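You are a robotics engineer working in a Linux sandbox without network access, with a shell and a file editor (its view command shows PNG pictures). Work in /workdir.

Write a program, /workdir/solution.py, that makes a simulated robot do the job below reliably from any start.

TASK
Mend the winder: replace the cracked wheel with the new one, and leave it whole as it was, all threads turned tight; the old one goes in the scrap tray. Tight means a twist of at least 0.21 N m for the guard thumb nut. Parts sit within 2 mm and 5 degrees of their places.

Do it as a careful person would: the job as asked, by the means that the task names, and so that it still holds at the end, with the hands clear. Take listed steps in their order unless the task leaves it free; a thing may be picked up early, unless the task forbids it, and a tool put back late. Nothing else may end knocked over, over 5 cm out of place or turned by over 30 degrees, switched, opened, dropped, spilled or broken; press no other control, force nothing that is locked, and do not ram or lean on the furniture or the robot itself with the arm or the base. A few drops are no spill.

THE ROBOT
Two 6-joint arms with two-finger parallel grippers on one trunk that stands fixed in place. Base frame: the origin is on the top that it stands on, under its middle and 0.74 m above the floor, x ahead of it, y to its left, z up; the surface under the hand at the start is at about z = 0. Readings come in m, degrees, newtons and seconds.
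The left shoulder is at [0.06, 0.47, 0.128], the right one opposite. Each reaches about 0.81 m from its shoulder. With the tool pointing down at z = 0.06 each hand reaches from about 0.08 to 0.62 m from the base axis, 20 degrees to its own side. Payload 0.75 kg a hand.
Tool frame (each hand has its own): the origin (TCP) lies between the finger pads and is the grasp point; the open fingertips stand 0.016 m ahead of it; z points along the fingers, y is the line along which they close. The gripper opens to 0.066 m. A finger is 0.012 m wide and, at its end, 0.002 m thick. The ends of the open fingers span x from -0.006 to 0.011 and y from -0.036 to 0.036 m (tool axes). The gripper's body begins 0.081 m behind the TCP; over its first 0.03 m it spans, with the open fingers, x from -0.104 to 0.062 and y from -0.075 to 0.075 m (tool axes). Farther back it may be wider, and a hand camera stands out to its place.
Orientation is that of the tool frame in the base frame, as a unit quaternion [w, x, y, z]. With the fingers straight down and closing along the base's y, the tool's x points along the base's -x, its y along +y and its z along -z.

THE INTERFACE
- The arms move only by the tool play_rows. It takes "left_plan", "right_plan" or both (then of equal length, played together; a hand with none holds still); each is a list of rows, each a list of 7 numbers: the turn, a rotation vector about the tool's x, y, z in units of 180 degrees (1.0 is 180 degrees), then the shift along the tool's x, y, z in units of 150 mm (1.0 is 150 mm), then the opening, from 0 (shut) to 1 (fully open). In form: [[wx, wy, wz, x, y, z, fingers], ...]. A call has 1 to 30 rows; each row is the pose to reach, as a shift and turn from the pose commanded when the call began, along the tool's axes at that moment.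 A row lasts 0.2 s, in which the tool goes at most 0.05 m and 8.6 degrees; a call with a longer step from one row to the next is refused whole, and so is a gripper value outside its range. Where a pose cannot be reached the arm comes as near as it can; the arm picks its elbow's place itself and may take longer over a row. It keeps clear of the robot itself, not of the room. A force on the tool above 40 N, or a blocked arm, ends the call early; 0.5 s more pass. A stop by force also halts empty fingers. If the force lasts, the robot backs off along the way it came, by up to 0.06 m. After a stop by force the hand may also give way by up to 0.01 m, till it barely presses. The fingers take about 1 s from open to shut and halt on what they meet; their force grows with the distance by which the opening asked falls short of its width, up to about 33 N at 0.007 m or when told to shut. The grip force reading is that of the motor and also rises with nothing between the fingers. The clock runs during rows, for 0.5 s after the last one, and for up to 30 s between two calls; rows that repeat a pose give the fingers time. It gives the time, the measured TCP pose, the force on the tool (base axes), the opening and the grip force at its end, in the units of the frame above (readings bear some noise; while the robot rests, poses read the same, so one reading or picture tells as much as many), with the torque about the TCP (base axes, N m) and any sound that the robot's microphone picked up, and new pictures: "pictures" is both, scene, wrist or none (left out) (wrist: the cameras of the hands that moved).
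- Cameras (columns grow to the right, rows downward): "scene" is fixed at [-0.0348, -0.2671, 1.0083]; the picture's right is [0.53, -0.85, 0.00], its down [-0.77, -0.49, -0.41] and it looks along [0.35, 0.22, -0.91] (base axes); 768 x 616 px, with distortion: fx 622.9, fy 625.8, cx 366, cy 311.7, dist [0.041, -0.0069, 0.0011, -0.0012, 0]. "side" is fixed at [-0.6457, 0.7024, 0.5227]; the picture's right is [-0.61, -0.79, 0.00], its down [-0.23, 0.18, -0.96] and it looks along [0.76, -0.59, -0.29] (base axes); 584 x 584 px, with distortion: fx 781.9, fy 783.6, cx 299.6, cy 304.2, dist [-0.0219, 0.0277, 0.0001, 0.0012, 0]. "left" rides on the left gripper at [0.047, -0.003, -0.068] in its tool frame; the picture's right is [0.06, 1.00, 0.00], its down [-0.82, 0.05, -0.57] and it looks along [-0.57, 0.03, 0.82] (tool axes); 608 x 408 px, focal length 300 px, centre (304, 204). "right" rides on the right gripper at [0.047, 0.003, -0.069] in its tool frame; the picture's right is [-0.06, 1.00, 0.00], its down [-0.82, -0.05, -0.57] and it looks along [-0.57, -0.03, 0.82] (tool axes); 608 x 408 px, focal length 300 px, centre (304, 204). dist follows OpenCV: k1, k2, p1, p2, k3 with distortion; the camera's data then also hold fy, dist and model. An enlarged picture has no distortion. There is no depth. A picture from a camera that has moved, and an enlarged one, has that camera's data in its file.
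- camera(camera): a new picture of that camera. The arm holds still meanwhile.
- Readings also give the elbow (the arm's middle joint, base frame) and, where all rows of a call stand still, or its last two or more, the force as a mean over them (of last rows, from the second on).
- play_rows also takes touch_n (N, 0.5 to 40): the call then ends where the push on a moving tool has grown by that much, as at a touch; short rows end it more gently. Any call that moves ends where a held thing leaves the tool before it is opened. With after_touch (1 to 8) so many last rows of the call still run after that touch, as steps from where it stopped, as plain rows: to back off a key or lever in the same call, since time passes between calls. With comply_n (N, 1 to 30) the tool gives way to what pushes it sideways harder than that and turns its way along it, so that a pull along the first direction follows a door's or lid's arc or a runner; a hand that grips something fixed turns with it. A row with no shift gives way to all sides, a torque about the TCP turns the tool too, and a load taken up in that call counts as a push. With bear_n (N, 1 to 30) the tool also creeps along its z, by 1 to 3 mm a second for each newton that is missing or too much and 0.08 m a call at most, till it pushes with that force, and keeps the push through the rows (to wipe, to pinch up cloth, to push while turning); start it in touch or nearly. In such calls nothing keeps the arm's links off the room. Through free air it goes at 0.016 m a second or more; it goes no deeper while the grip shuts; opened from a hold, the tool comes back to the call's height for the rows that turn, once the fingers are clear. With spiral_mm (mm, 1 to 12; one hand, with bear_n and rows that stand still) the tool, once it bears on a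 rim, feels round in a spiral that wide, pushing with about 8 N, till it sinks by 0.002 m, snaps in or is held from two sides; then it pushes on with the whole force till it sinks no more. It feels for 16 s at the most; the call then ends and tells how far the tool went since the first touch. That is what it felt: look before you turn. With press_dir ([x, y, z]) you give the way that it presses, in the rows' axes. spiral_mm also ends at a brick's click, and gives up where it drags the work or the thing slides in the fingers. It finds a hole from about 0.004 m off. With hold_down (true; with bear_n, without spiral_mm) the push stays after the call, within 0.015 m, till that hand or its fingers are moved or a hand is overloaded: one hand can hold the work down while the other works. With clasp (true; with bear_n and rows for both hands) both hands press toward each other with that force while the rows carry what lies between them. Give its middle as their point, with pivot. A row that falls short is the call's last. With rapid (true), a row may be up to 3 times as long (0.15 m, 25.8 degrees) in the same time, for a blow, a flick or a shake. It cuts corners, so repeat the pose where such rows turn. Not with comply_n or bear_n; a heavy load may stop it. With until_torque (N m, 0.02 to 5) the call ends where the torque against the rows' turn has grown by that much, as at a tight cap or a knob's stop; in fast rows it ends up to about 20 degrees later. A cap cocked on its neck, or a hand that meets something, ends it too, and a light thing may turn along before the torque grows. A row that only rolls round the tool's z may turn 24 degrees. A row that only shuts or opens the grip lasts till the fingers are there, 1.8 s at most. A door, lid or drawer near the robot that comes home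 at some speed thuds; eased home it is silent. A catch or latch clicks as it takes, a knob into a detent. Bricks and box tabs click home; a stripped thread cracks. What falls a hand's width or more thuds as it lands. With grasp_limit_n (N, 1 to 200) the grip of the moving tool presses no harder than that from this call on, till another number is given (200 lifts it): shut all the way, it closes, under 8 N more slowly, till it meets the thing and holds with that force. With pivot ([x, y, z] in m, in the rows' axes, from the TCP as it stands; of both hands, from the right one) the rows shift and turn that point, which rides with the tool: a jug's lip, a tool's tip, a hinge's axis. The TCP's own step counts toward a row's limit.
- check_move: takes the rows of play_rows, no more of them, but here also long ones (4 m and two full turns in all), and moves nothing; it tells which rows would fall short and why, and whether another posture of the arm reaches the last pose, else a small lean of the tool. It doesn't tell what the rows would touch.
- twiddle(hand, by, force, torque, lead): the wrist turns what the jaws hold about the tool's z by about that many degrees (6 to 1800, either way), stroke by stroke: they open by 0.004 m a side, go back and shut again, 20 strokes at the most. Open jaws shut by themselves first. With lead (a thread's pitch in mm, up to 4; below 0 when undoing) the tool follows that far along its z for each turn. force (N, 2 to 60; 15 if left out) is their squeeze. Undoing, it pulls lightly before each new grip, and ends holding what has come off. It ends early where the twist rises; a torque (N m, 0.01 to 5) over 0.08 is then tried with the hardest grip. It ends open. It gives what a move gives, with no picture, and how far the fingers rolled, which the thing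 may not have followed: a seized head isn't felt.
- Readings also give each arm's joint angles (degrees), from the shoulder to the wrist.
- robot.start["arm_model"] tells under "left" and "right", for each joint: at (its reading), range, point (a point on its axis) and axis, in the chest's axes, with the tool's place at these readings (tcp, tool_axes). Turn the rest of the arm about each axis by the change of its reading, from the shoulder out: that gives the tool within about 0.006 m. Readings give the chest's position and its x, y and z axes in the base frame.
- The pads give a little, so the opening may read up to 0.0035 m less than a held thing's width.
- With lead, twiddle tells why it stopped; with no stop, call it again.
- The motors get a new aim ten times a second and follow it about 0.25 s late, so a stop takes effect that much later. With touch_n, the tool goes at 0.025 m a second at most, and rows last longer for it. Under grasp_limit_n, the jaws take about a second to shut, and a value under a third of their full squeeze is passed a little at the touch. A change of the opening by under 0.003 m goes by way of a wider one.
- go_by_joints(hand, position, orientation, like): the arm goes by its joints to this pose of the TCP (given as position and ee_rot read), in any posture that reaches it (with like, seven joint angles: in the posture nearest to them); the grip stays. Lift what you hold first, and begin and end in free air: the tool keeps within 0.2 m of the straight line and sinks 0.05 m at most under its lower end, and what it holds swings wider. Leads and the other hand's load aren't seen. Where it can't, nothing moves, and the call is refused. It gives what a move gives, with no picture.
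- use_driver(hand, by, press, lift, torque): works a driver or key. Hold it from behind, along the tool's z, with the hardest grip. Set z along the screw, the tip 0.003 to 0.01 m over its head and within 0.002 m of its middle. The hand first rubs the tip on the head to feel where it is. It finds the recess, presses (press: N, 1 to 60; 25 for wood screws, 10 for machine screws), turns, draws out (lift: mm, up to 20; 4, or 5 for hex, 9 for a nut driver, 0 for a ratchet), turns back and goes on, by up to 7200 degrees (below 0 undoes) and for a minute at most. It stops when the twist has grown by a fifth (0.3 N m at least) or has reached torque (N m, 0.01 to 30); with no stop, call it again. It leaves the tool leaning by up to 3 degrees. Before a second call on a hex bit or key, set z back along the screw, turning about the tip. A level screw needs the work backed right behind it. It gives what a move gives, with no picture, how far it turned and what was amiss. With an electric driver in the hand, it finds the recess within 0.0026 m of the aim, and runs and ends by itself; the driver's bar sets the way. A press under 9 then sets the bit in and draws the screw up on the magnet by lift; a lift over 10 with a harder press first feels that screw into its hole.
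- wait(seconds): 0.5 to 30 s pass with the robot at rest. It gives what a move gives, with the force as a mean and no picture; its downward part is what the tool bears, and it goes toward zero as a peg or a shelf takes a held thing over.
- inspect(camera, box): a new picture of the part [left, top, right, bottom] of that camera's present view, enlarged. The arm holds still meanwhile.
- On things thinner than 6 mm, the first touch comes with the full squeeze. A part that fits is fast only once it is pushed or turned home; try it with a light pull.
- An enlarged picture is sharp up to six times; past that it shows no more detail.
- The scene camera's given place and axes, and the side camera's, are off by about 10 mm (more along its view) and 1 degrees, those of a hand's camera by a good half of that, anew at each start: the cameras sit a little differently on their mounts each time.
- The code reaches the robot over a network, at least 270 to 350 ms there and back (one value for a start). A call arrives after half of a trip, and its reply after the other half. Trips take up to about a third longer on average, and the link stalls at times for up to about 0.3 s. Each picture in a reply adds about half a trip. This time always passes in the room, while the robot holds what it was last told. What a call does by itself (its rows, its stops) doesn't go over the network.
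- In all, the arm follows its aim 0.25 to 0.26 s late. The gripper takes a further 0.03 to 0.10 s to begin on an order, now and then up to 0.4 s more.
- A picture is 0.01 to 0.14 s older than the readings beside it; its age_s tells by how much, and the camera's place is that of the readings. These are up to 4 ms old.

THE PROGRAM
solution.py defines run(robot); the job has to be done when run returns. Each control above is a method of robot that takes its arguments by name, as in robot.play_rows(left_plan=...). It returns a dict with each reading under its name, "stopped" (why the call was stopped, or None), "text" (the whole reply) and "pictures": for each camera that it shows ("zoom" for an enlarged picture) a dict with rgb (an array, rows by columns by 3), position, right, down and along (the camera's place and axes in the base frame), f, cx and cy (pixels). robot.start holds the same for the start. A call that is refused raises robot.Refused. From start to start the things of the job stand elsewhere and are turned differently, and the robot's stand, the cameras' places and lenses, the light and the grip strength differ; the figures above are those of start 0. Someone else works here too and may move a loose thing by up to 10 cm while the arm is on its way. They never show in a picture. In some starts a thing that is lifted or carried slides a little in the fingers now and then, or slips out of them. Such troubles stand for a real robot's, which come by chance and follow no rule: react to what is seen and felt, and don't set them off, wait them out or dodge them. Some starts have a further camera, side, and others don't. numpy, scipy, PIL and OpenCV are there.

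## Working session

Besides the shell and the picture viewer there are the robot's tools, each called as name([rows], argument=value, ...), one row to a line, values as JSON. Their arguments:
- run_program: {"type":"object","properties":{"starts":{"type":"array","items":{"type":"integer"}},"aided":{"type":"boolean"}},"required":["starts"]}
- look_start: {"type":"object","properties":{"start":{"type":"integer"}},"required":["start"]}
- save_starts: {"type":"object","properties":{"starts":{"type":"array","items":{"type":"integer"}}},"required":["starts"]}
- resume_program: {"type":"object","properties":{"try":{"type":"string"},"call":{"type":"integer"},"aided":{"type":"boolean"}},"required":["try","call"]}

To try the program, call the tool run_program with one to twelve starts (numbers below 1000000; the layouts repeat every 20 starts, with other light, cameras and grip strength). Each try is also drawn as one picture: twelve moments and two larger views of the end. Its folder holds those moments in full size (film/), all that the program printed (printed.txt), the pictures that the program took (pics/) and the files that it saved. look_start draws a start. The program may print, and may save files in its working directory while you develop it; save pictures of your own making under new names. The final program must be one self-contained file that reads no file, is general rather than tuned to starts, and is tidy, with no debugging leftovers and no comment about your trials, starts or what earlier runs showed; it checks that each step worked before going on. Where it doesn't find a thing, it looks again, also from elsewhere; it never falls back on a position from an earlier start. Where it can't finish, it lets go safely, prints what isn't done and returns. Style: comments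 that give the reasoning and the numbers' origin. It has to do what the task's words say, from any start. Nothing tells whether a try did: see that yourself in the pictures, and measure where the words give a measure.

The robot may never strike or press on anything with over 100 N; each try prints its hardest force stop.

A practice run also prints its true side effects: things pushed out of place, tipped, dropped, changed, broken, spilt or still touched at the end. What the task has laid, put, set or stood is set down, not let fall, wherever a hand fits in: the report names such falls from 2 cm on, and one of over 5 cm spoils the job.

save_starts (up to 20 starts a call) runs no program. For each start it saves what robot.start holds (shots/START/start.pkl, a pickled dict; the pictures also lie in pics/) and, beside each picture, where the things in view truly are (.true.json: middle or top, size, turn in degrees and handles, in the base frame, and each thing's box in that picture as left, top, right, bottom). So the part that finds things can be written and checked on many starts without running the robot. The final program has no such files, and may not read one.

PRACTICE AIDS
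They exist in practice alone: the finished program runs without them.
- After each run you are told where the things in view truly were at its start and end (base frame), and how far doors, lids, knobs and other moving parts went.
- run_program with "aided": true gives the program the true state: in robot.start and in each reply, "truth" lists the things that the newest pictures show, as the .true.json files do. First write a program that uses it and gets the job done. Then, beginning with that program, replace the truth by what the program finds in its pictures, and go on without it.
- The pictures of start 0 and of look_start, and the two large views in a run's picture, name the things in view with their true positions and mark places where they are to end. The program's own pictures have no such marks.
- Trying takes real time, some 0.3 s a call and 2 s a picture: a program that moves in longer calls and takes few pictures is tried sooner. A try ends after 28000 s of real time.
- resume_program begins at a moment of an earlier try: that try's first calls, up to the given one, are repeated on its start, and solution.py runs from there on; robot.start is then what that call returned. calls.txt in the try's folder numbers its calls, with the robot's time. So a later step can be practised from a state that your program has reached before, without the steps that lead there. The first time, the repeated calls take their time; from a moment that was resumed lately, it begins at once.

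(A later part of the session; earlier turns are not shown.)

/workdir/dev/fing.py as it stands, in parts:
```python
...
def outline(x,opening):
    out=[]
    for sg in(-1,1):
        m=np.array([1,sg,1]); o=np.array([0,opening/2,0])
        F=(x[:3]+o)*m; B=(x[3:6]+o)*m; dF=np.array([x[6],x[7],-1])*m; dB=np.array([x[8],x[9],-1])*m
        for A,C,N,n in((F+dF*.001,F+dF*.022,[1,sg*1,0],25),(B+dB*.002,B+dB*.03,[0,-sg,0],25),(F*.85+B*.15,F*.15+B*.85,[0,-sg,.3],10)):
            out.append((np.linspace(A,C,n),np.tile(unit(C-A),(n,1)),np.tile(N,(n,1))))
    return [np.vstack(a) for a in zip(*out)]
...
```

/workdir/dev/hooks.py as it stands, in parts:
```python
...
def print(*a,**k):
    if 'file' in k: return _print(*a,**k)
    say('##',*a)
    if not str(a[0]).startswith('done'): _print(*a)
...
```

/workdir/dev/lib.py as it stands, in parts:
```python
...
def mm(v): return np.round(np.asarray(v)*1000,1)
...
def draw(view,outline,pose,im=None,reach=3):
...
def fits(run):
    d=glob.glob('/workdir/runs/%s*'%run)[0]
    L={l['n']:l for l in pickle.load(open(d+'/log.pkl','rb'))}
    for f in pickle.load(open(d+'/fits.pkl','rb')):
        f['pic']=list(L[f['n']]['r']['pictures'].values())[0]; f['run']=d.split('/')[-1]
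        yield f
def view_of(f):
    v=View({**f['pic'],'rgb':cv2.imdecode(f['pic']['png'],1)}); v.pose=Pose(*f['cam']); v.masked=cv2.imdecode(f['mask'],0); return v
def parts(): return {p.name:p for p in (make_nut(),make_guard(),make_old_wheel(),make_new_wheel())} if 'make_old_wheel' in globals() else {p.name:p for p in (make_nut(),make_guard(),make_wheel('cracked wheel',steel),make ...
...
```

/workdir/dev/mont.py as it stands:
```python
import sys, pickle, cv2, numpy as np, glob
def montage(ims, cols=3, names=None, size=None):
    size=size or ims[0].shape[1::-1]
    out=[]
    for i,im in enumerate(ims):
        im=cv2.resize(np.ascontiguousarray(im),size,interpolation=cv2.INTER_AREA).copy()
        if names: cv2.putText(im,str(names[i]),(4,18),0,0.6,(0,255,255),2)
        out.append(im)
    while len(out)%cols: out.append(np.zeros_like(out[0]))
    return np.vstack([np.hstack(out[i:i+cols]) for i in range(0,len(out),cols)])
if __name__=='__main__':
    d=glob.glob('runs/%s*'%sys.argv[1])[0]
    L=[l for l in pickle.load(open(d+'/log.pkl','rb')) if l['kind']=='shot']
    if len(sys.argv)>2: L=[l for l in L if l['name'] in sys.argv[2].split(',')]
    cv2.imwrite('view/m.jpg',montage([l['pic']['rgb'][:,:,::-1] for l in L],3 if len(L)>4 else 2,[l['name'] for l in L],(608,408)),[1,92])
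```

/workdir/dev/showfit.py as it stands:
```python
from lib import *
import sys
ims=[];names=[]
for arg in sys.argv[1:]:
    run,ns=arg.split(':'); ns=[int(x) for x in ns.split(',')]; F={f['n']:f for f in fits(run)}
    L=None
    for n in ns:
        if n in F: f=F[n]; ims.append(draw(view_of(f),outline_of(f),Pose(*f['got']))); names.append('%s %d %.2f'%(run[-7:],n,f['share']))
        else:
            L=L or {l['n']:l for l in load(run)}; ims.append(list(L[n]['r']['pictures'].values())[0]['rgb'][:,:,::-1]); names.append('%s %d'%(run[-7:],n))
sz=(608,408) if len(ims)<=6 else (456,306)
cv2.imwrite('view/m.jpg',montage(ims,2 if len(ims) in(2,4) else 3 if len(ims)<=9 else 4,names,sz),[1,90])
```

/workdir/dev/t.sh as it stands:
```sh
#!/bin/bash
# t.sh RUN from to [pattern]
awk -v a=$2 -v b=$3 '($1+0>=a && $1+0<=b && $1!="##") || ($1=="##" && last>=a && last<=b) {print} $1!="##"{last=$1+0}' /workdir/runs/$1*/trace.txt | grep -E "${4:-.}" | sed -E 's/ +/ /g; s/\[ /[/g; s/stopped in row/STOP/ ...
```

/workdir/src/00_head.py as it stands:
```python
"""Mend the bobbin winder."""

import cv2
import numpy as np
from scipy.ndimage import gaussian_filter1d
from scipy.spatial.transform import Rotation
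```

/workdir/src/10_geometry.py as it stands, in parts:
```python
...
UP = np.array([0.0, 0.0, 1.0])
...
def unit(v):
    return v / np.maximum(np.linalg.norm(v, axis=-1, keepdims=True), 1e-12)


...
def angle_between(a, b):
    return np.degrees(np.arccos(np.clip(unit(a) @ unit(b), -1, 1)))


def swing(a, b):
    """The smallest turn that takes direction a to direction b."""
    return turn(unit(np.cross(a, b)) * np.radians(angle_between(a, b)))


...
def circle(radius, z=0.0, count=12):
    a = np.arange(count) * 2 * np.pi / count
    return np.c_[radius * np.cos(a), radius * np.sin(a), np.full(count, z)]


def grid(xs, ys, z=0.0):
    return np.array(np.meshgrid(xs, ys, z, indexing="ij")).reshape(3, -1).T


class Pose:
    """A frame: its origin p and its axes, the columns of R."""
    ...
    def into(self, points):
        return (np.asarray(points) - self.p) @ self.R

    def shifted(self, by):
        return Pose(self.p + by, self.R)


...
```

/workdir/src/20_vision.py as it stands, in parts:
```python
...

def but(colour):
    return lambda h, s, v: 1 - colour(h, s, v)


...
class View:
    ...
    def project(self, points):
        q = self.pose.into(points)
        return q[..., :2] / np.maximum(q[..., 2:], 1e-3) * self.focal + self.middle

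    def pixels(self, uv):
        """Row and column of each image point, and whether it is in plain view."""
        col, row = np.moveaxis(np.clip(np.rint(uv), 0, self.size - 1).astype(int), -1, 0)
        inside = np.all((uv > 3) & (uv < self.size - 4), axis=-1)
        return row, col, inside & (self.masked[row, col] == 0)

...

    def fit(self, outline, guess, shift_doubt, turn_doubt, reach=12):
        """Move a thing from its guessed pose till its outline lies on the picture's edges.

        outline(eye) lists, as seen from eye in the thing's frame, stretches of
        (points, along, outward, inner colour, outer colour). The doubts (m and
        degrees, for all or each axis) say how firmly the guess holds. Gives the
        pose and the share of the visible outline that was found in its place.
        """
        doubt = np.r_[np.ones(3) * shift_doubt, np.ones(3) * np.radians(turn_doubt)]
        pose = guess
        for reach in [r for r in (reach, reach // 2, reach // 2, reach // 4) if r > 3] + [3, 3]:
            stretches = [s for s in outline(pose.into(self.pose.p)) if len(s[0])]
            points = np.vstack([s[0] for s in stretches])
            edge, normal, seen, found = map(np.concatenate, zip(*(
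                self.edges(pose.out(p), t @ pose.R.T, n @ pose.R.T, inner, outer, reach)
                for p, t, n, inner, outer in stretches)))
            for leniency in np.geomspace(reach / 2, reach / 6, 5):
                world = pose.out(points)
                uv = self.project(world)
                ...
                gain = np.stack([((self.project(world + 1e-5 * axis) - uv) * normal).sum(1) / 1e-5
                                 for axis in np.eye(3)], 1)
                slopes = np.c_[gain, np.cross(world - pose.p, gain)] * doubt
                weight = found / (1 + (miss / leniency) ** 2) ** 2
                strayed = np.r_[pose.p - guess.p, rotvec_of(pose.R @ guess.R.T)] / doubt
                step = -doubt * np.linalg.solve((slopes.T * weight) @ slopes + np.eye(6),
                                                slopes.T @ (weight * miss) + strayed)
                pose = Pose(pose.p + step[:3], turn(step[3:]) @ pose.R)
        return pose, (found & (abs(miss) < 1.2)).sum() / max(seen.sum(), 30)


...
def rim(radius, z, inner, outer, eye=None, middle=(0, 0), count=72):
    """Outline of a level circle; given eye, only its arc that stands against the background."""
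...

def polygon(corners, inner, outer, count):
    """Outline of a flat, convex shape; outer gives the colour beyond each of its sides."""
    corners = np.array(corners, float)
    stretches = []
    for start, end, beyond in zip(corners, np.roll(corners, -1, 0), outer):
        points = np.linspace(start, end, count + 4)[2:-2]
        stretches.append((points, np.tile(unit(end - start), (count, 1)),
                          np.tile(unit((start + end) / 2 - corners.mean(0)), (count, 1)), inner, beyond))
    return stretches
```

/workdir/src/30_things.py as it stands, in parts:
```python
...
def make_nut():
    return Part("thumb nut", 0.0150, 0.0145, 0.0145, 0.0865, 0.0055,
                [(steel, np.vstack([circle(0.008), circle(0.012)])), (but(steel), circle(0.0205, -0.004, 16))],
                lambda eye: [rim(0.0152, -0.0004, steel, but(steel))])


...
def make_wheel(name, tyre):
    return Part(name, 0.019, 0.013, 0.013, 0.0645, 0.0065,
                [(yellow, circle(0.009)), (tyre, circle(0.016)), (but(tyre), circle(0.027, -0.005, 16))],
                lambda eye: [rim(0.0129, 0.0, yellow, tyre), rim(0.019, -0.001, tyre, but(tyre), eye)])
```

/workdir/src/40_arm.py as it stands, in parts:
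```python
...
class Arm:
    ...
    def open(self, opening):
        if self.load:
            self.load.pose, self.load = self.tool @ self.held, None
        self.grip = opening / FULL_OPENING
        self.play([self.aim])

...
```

```bash
cd /workdir && dev/t.sh 015 0 300 'fit|scan|##' 200 | head -90; python3 dev/showfit.py 015:82,98,145,146,141,153,164,178,149
```

```text
 4 scan survey>find_leaflet>candidates [0.95]
 4 fit survey>find_leaflet leaflet_outline share 0.57 moved [-1.6 -0.8 0.6] [0.6 0.1 -3. ] 
 4 scan survey>find_winder>candidates [0.88, 0.71, 0.58]
 4 fit survey>find_winder winder_outline share 0.79 moved [1.9 -1.3 0. ] [0. 0. -1.1] 
 4 scan survey>find_tray>candidates [1.0]
 4 fit survey>find_tray tray_outline share 0.95 moved [5. 2.7 0.1] [0. -0. -0.6] 
 5 scan survey>find_part>candidates [0.69, 0.25, 0.25]
 6 fit survey>find_part new wheel share 0.72 moved [-1.6 0.5 1.6] [3.1 -0.6 0. ] at [5.5 211.8 14.6] tilt 3.2 ERR [2.5 -0.2 1.1] truetilt 0
## done: see what stands where
 11 fit take_over>get_bearings>calibrate <lambda> share 0.97 moved [-0.4 0.7 3. ] [-0.1 0.3 0.4] 
 12 scan take_over>get_bearings>candidates [0.95, 0.26, 0.24]
 12 fit unscrew>take_over>get_bearings winder_outline share 0.70 moved [4.2 0.3 -1. ] [2.3 -0.8 -0.2] 
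 14 fit unscrew>sight winder_outline share 0.87 moved [0.5 0.2 0.7] [-0.1 -0.1 -0.1] 
## done: unscrew the thumb nut
 64 fit set_aside>put_down>measure_load thumb nut share 0.22 moved [-0.7 0.1 1.4] [-0.3 0.3 0. ] at [-1.5 3.7 118.5] tilt 2.4 ERR [-0.5 1.7 -2.8] truetilt 3 held [-0.7 0.1 6.9]
 64 fit set_aside>put_down>measure_load thumb nut share 0.21 moved [1.3 0.7 -1.5] [0.1 -0.6 0. ] at [-1.8 1.4 121.4] tilt 3.1 ERR [-0.8 -0.6 0.1] truetilt 3 held [1.3 0.7 4. ]
 76 scan see>find_part>candidates [0.79, 0.52, 0.44]
 77 fit set_aside>see>find_part thumb nut share 0.47 moved [-1.4 -2. -1.9] [-0.4 0.5 -0. ] at [-98.1 9.8 12.6] tilt 0.7 ERR [-0.1 -0.2 -2.7] truetilt 0
## done: set the nut aside
 81 fit pick>see>sight winder_outline share 0.97 moved [-0.1 0.2 0.6] [0.1 -0.1 -0.1] 
 82 scan see>find_part>candidates [1.0, 0.44, 0.33]
 83 fit pick>see>find_part guard share 1.00 moved [0.3 -0.2 -1.2] [-0.1 0.3 0. ] at [0.3 -0.2 72. ] tilt 0.4 ERR [0.3 -0.2 -0. ] truetilt 0
 93 fit close_in>see>sight winder_outline share 0.97 moved [-0.1 -0.4 -0.5] [0. 0.2 -0.1] 
 94 scan see>find_part>candidates [0.99, 0.47, 0.41]
 95 fit close_in>see>find_part guard share 0.97 moved [1.8 0.1 -1.4] [-0.3 0.6 0. ] at [0.1 -0.1 71.8] tilt 0.6 ERR [0.1 -0.1 -0.2] truetilt 0
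 99 fit close_in>see>sight winder_outline share 1.00 moved [-0.2 0.4 -0.1] [-0. 0.1 -0.1] 
 100 scan see>find_part>candidates [0.94, 0.49, 0.48]
 101 fit close_in>see>find_part guard share 0.86 moved [0.1 -0.4 0. ] [-0.2 -0. 0. ] at [0.1 -0.4 72. ] tilt 0.2 ERR [0.1 -0.4 0. ] truetilt 0
 104 fit set_aside>put_down>measure_load guard share 0.57 moved [0.3 0.5 0.1] [-0. 0.2 0. ] at [0.5 0.5 128.6] tilt 1.4 ERR [0.5 -0.5 -0.4] truetilt 1 held [-0.8 -0.2 1. ]
 114 scan see>find_part>candidates [0.98, 0.36, 0.35]
 115 fit set_aside>see>find_part guard share 0.81 moved [0.3 -1.8 -0.9] [-0.3 -0.5 -0. ] at [-120.3 -71.4 25.1] tilt 0.6 ERR [0.7 -0.4 -0.9] truetilt 0
## done: take off the guard
 119 fit pick>see>sight winder_outline share 0.90 moved [0.7 -0.5 -0.2] [-0. -0.2 0.2] 
 120 scan see>find_part>candidates []
 121 scan find>find_part>candidates [0.29, 0.25, 0.24]
 122 fit search>find>find_part cracked wheel share 0.68 moved [0.1 2. 2.7] [3.2 -0.2 0. ] at [5.2 211.3 15.7] tilt 3.2 ERR [5.2 211.3 -48.8] truetilt 0
 125 scan see>find_part>candidates [0.67, 0.37, 0.25]
 126 fit pick>see>find_part cracked wheel share 0.66 moved [-0.2 -1.2 2.1] [0.7 -1.3 -0. ] at [0.9 212. 15.1] tilt 1.5 ERR [0.9 212. -49.4] truetilt 0
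 135 scan see>find_part>candidates [0.42, 0.31, 0.23]
 136 fit close_in>see>find_part cracked wheel share 0.78 moved [-0.5 -0.3 3.1] [-0.5 0. 0. ] at [0.4 211.7 16.1] tilt 0.5 ERR [0.4 211.7 -48.4] truetilt 0
 140 scan see>find_part>candidates [0.39, 0.27, 0.23]
 141 fit close_in>see>find_part cracked wheel share 0.21 moved [0.6 0.1 1.4] [-0.2 -1. 0. ] at [1. 211.8 14.4] tilt 1.1 ERR [1. 211.8 -50.1] truetilt 0
 142 fit close_in>see>find_part cracked wheel share 0.15 moved [1. 3.8 -1.5] [0.4 0. 0. ] at [113.5 125.5 11.5] tilt 0.4 ERR [113.5 125.5 -53. ] truetilt 0
 143 fit close_in>see>find_part cracked wheel share 0.05 moved [0. -0.6 0. ] [-0. -0. -0.] at [138.5 231.1 13. ] tilt 0.0 ERR [138.5 231.1 -51.5] truetilt 0
 148 scan see>find_part>candidates [0.55, 0.28, 0.24]
 149 fit pick>see>find_part cracked wheel share 0.70 moved [0. -0.1 1.5] [1.1 -1. 0. ] at [0.5 211.6 14.5] tilt 1.5 ERR [0.5 211.6 -50. ] truetilt 0
 158 scan see>find_part>candidates [0.47, 0.27, 0.23]
 159 fit close_in>see>find_part cracked wheel share 0.00 moved [0. 0. 0.] [0. 0. 0.] at [0.5 211.6 13. ] tilt 0.0 ERR [0.5 211.6 -51.5] truetilt 0
 160 fit close_in>see>find_part cracked wheel share 0.19 moved [1. 3.8 -1.4] [0.3 0.1 -0. ] at [117.5 129.4 11.6] tilt 0.3 ERR [117.5 129.4 -52.9] truetilt 0
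 161 fit close_in>see>find_part cracked wheel share 0.04 moved [0.3 -0.5 0.7] [-0. -0. -0.] at [136.8 231.1 13.7] tilt 0.0 ERR [136.8 231.1 -50.8] truetilt 0
 166 scan see>find_part>candidates [0.67, 0.27, 0.23]
 167 fit pick>see>find_part cracked wheel share 0.58 moved [-0.4 0.3 2.9] [-0. -0.4 -0. ] at [0.1 211.9 15.9] tilt 0.4 ERR [0.1 211.9 -48.6] truetilt 0
 175 scan see>find_part>candidates [0.24, 0.23, 0.22]
 176 fit close_in>see>find_part cracked wheel share 0.17 moved [0.8 5. -2.2] [0.5 0.1 -0. ] at [118.9 134.9 10.8] tilt 0.5 ERR [118.9 134.9 -53.7] truetilt 0
 177 fit close_in>see>find_part cracked wheel share 0.04 moved [-0.1 -0.5 -0.2] [0. -0. -0.] at [140. 231.4 12.8] tilt 0.0 ERR [140. 231.4 -51.7] truetilt 0
 178 fit close_in>see>find_part cracked wheel share 0.06 moved [-0.7 0.1 -1.2] [0. 0.1 -0. ] at [115.4 210. 11.8] tilt 0.1 ERR [115.4 210. -52.7] truetilt 0
 183 scan see>find_part>candidates [0.38, 0.24, 0.22]
 184 fit pick>see>find_part cracked wheel share 0.16 moved [-0.5 2.9 -2.2] [0. 0. 0.] at [121.5 114.8 10.8] tilt 0.0 ERR [121.5 114.8 -53.7] truetilt 0
 185 fit pick>see>find_part cracked wheel share 0.63 moved [-1.5 -0. 1.5] [0.9 -1.2 0. ] at [0.6 211.8 14.5] tilt 1.5 ERR [0.6 211.8 -50. ] truetilt 0
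 194 scan see>find_part>candidates [0.25, 0.21, 0.2]
 195 fit close_in>see>find_part cracked wheel share 0.11 moved [0.7 5.7 -2.8] [0.6 0.1 -0. ] at [119.2 139.5 10.2] tilt 0.6 ERR [119.2 139.5 -54.3] truetilt 0
 196 fit close_in>see>find_part cracked wheel share 0.06 moved [-0.4 -0.7 -0.7] [-0.1 0.1 -0. ] at [114.1 207.1 12.3] tilt 0.1 ERR [114.1 207.1 -52.2] truetilt 0
 197 fit close_in>see>find_part cracked wheel share 0.08 moved [-0.9 -2.3 -0.7] [-0.2 0.1 -0. ] at [115.6 169.6 12.3] tilt 0.3 ERR [115.6 169.6 -52.2] truetilt 0
 202 scan see>find_part>candidates [0.59, 0.3, 0.23]
 203 fit pick>see>find_part cracked wheel share 0.53 moved [-0.4 -0.3 3.1] [-0.1 -0.4 -0. ] at [0.1 211.6 16.1] tilt 0.4 ERR [0.1 211.6 -48.4] truetilt 0
 211 scan see>find_part>candidates [0.26, 0.24, 0.23]
 212 fit close_in>see>find_part cracked wheel share 0.13 moved [-1.7 -0.9 -2.5] [-0.1 0.2 -0. ] at [118.4 152.7 10.5] tilt 0.2 ERR [118.4 152.7 -54. ] truetilt 0
 213 fit close_in>see>find_part cracked wheel share 0.07 moved [-1.8 -0.1 -3.1] [-0. 0.2 0. ] at [118.4 201.4 9.9] tilt 0.2 ERR [118.4 201.4 -54.6] truetilt 0
 214 fit close_in>see>find_part cracked wheel share 0.05 moved [0.1 -0.5 0.1] [-0. -0. -0.] at [140.2 231. 13.1] tilt 0.0 ERR [140.2 231. -51.4] truetilt 0
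 219 scan see>find_part>candidates [0.74, 0.31, 0.25]
 220 fit pick>see>find_part cracked wheel share 0.36 moved [-0.1 -1.7 2.9] [0.1 -0.1 -0. ] at [0. 211.8 15.9] tilt 0.2 ERR [0. 211.8 -48.6] truetilt 0
 221 fit pick>see>find_part cracked wheel share 0.11 moved [-1.1 1.8 -2.5] [0.1 0.1 0. ] at [121. 129.4 10.5] tilt 0.1 ERR [121. 129.4 -54. ] truetilt 0
 222 fit pick>see>find_part cracked wheel share 0.15 moved [1.9 -0. 0.8] [-0. 0.1 0. ] at [16. 135.5 13.8] tilt 0.1 ERR [16. 135.5 -50.7] truetilt 0
 223 scan find>find_part>candidates [0.27, 0.25, 0.25]
 224 fit search>find>find_part cracked wheel share 0.00 moved [0. 0. 0.] [0. 0. 0.] at [159.1 -128.7 13. ] tilt 0.0 ERR [159.1 -128.7 -51.5] truetilt 0
 225 fit search>find>find_part cracked wheel share 0.00 moved [0. 0. 0.] [0. 0. 0.] at [161.1 -188.7 13. ] tilt 0.0 ERR [161.1 -188.7 -51.5] truetilt 0
 226 fit search>find>find_part cracked wheel share 0.00 moved [0. 0. 0.] [0. 0. 0.] at [-304.9 -456.7 13. ] tilt 0.0 ERR [-304.9 -456.7 -51.5] truetilt 0
 228 scan find>find_part>candidates [0.27, 0.25, 0.25]
 229 fit search>find>find_part cracked wheel share 0.00 moved [0. 0. 0.] [0. 0. 0.] at [159.1 -128.7 13. ] tilt 0.0 ERR [159.1 -128.7 -51.5] truetilt 0
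 230 fit search>find>find_part cracked wheel share 0.00 moved [0. 0. 0.] [0. 0. 0.] at [161.1 -188.7 13. ] tilt 0.0 ERR [161.1 -188.7 -51.5] truetilt 0
 231 fit search>find>find_part cracked wheel share 0.00 moved [0. 0. 0.] [0. 0. 0.] at [-304.9 -456.7 13. ] tilt 0.0 ERR [-304.9 -456.7 -51.5] truetilt 0
## stopped, as the cracked wheel can't be found. Not done: put the cracked wheel in the tray; fit the new wheel; fit the guard; screw the nut on tightTraceback (most recent call last):
  File "/workdir/dev/showfit.py", line 10, in <module>
    L=L or {l['n']:l for l in load(run)}; ims.append(list(L[n]['r']['pictures'].values())[0]['rgb'][:,:,::-1]); names.append('%s %d'%(run[-7:],n))
                                                     ~~~~~~~~~~~~~~~~~~~~~~~~~~~~~~~~~~~~^^^
IndexError: list index out of range
```

View /workdir/view/m.jpg

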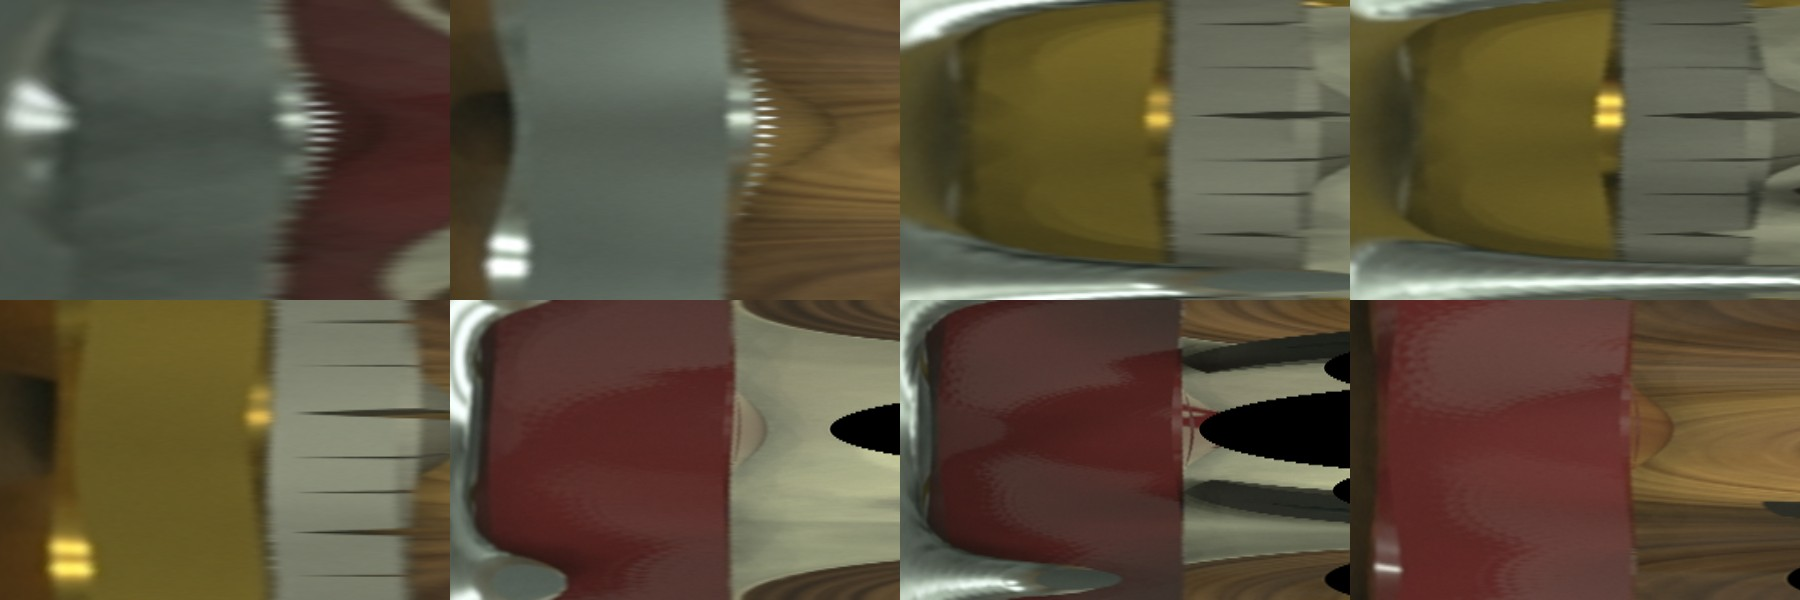

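```bash
cd /workdir && python3 dev/showfit.py 015:64,77,120,126,136,141,104,115,6
```

```text
(no output)
```

View /workdir/view/m.jpg

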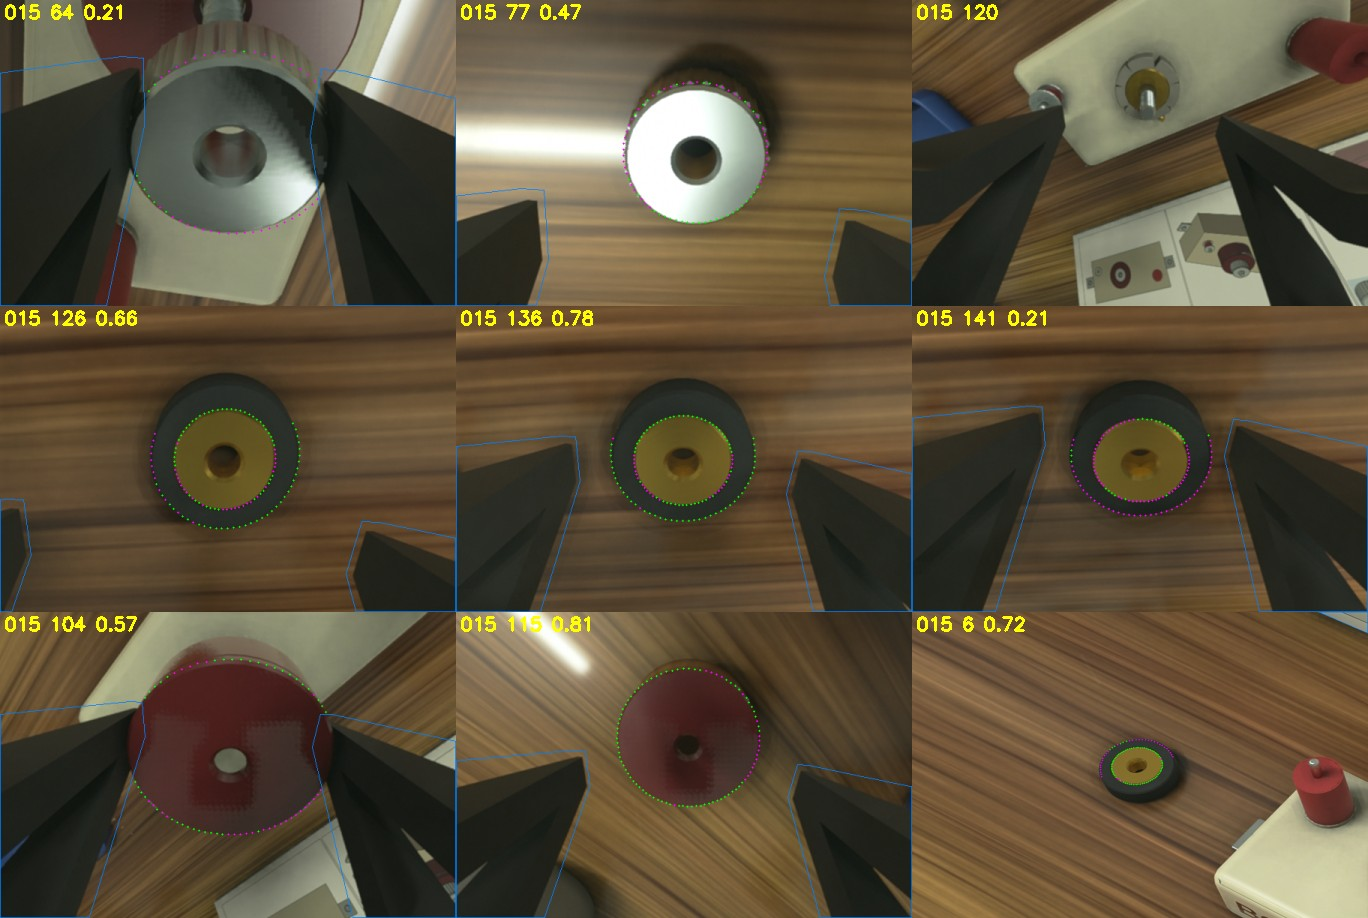

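```bash
cd /workdir && python3 - <<'EOF'
import re
p='src/20_vision.py'; s=open(p).read()
s=s.replace('''def but(colour):''','''def anything(h, s, v):
    return np.ones_like(v)


def but(colour):''')
s=s.replace('''    def fit(self, outline, guess, shift_doubt, turn_doubt, reach=12):
        """Move a thing from its guessed pose till its outline lies on the picture's edges.

        outline(eye) lists, as seen from eye in the thing's frame, stretches of
        (points, along, outward, inner colour, outer colour). The doubts (m and
        degrees, for all or each axis) say how firmly the guess holds. Gives the
        pose and the share of the visible outline that was found in its place.
        """
        doubt = np.r_[np.ones(3) * shift_doubt, np.ones(3) * np.radians(turn_doubt)]
        pose = guess
''','''    def snap(self, outline, guess, doubt):
        """Shift a thing by up to twice the doubt, to where most of its outline runs along edges."""
        stretches = outline(guess.into(self.pose.p))
        points, along = (np.vstack([s[k] for s in stretches]) @ guess.R.T for k in (0, 1))
        points += guess.p
        tangent = unit(self.project(points + 1e-4 * along) - self.project(points)) @ [1, 1j]
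        # Squared as complex numbers, the slopes of light and dark edges point the same way.
        slope = (gaussian_filter(self.rgb, (1.5, 1.5, 0), (0, 1, 0))
                 + 1j * gaussian_filter(self.rgb, (1.5, 1.5, 0), (1, 0, 0)))
        edges = (slope ** 2).sum(2) / ((abs(slope) ** 2).sum(2) + 20)
        sideways, deep = np.linspace(-2, 2, 41), np.linspace(-2, 2, 9)
        shifts = grid(sideways, sideways, deep) @ swing(UP, guess.p - self.pose.p).T * np.max(doubt)
        row, col, seen = self.pixels(self.project(points + shifts[:, None]))
        score = -((edges[row, col] / tangent ** 2).real * seen).sum(1) / np.maximum(seen.sum(1), len(points) / 2)
        return guess.shifted(shifts[np.argmax(score - 0.01 * ((shifts / doubt) ** 2).sum(1))])

    def fit(self, outline, guess, shift_doubt, turn_doubt, reach=None):
        """Move a thing from its guessed pose till its outline lies on the picture's edges.

        outline(eye) lists, as seen from eye in the thing's frame, stretches of
        (points, along, outward, inner colour, outer colour). The doubts (m and
        degrees, for all or each axis) say how firmly the guess holds. Edges are
        sought up to reach pixels off; small things, whose edges crowd, are snapped
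        instead. Gives the pose and the share of the visible outline found in place.
        """
        doubt = np.r_[np.ones(3) * shift_doubt, np.ones(3) * np.radians(turn_doubt)]
        pose, reach = (guess, reach) if reach else (self.snap(outline, guess, shift_doubt), 6)
''')
s=s.replace('''        return pose, (found & (abs(miss) < 1.2)).sum() / max(seen.sum(), 30)''','''        in_place = max(1.2, 0.0003 * self.focal[0] / np.linalg.norm(pose.p - self.pose.p))  # edges are chamfered
        return pose, (found & (abs(miss) < in_place)).sum() / max(seen.sum(), 30)''')
s=s.replace("\n\n\n\ndef polygon","\n\n\ndef polygon")
open(p,'w').write(s)
p='src/00_head.py'; s=open(p).read()
s=s.replace("import gaussian_filter1d","import gaussian_filter, gaussian_filter1d"); open(p,'w').write(s)
p='src/30_things.py'; s=open(p).read()
s=s.replace("lambda eye: [rim(0.0152, -0.0004, steel, but(steel))])","lambda eye: [rim(0.0143, 0.0, steel, anything), rim(0.0053, 0.0, anything, steel, count=24)])")
s=s.replace('"thumb nut", 0.0150, 0.0145, 0.0145, 0.0865','"thumb nut", 0.0150, 0.015, 0.015, 0.087')
s=s.replace("[(yellow, circle(0.009)), (tyre, circle(0.016)), (but(tyre), circle(0.027, -0.005, 16))],","[(yellow, circle(0.009)), (tyre, circle(0.016))],")
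s=s.replace("rim(0.0129, 0.0, yellow, tyre), rim(0.019, -0.001, tyre, but(tyre), eye)])","rim(0.0130, 0.0, yellow, tyre), rim(0.019, -0.0005, tyre, anything, eye)])")
open(p,'w').write(s)
EOF
cat > dev/refit.py <<'EOF'
# refit logged part fits with the present code; compare with truth
from lib import *
import sys,time
P=parts(); TR={'thumb nut':'guard thumb nut'}
ims=[];names=[]
for run in sys.argv[1:]:
    for f in fits(run):
        if f['kind'] not in P or f['share']<0.2: continue
        kind=f['kind']; 
        if run=='015' and kind=='cracked wheel': kind='new wheel'
        v=view_of(f); inhand=f['where'].endswith('measure_load'); t=time.time()
        pose,share=v.fit(P[kind].outline,Pose(*f['guess']),f['sd'],f['td'])
        W=Pose(*f['tool'])@pose if inhand else pose
        print(f['n'],kind,'%.2f->%.2f'%(f['share'],share),mm(W.p-f['W'][0]),'tilt %.1f'%angle_between(W.R[:,2],UP),f['truth'] and mm(f['truth'][0]),'%.2fs'%(time.time()-t))
        ims.append(draw(v,P[kind].outline,pose)); names.append('%d %.2f'%(f['n'],share))
cv2.imwrite('view/m.jpg',montage(ims[:16],4,names[:16],(456,306)),[1,90])
EOF
python3 dev/refit.py 015
```

```text
6 new wheel 0.72->0.80 [  5.8 212.4  13.6] tilt 2.8 [  3.  212.   13.5] 0.40s
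64 thumb nut 0.22->0.88 [ -1.1   2.6 121. ] tilt 1.9 [ -1.    2.  121.3] 0.20s
64 thumb nut 0.21->0.89 [ -1.1   2.4 121.3] tilt 1.4 [ -1.    2.  121.3] 0.18s
77 thumb nut 0.47->1.00 [-98.2   9.7  14.1] tilt 0.5 [-98.   10.   15.2] 0.19s
83 guard 1.00->1.00 [ 0.3 -0.2 72. ] tilt 0.4 [ 0.  0. 72.] 0.17s
95 guard 0.97->0.97 [ 0.1 -0.1 71.8] tilt 0.6 [ 0.  0. 72.] 0.17s
101 guard 0.86->0.87 [ 0.1 -0.4 72. ] tilt 0.2 [ 0.  0. 72.] 0.16s
104 guard 0.57->0.58 [  0.5   0.5 128.6] tilt 1.4 [  0.   1. 129.] 0.16s
115 guard 0.81->0.81 [-120.2  -71.4   25.1] tilt 0.6 [-121.  -71.   26.] 0.17s
122 new wheel 0.68->0.80 [  5.5 211.8  14.8] tilt 2.8 [ 0.   0.  64.5] 0.22s
126 new wheel 0.66->0.65 [  0.8 211.9  15.8] tilt 0.6 [ 0.   0.  64.5] 0.21s
136 new wheel 0.78->0.86 [  0.7 211.7  15.5] tilt 1.0 [ 0.   0.  64.5] 0.24s
141 new wheel 0.21->0.82 [  0.6 211.6  15. ] tilt 1.0 [ 0.   0.  64.5] 0.21s
149 new wheel 0.70->0.79 [  0.2 211.4  15.6] tilt 0.7 [ 0.   0.  64.5] 0.20s
167 new wheel 0.58->0.74 [  0.2 211.9  15.6] tilt 0.7 [ 0.   0.  64.5] 0.21s
185 new wheel 0.63->0.76 [  0.6 211.8  14.2] tilt 1.2 [ 0.   0.  64.5] 0.22s
203 new wheel 0.53->0.77 [  0.8 211.8  14.1] tilt 1.2 [ 0.   0.  64.5] 0.21s
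220 new wheel 0.36->0.81 [  0.8 212.1  13.6] tilt 1.2 [ 0.   0.  64.5] 0.21s
```

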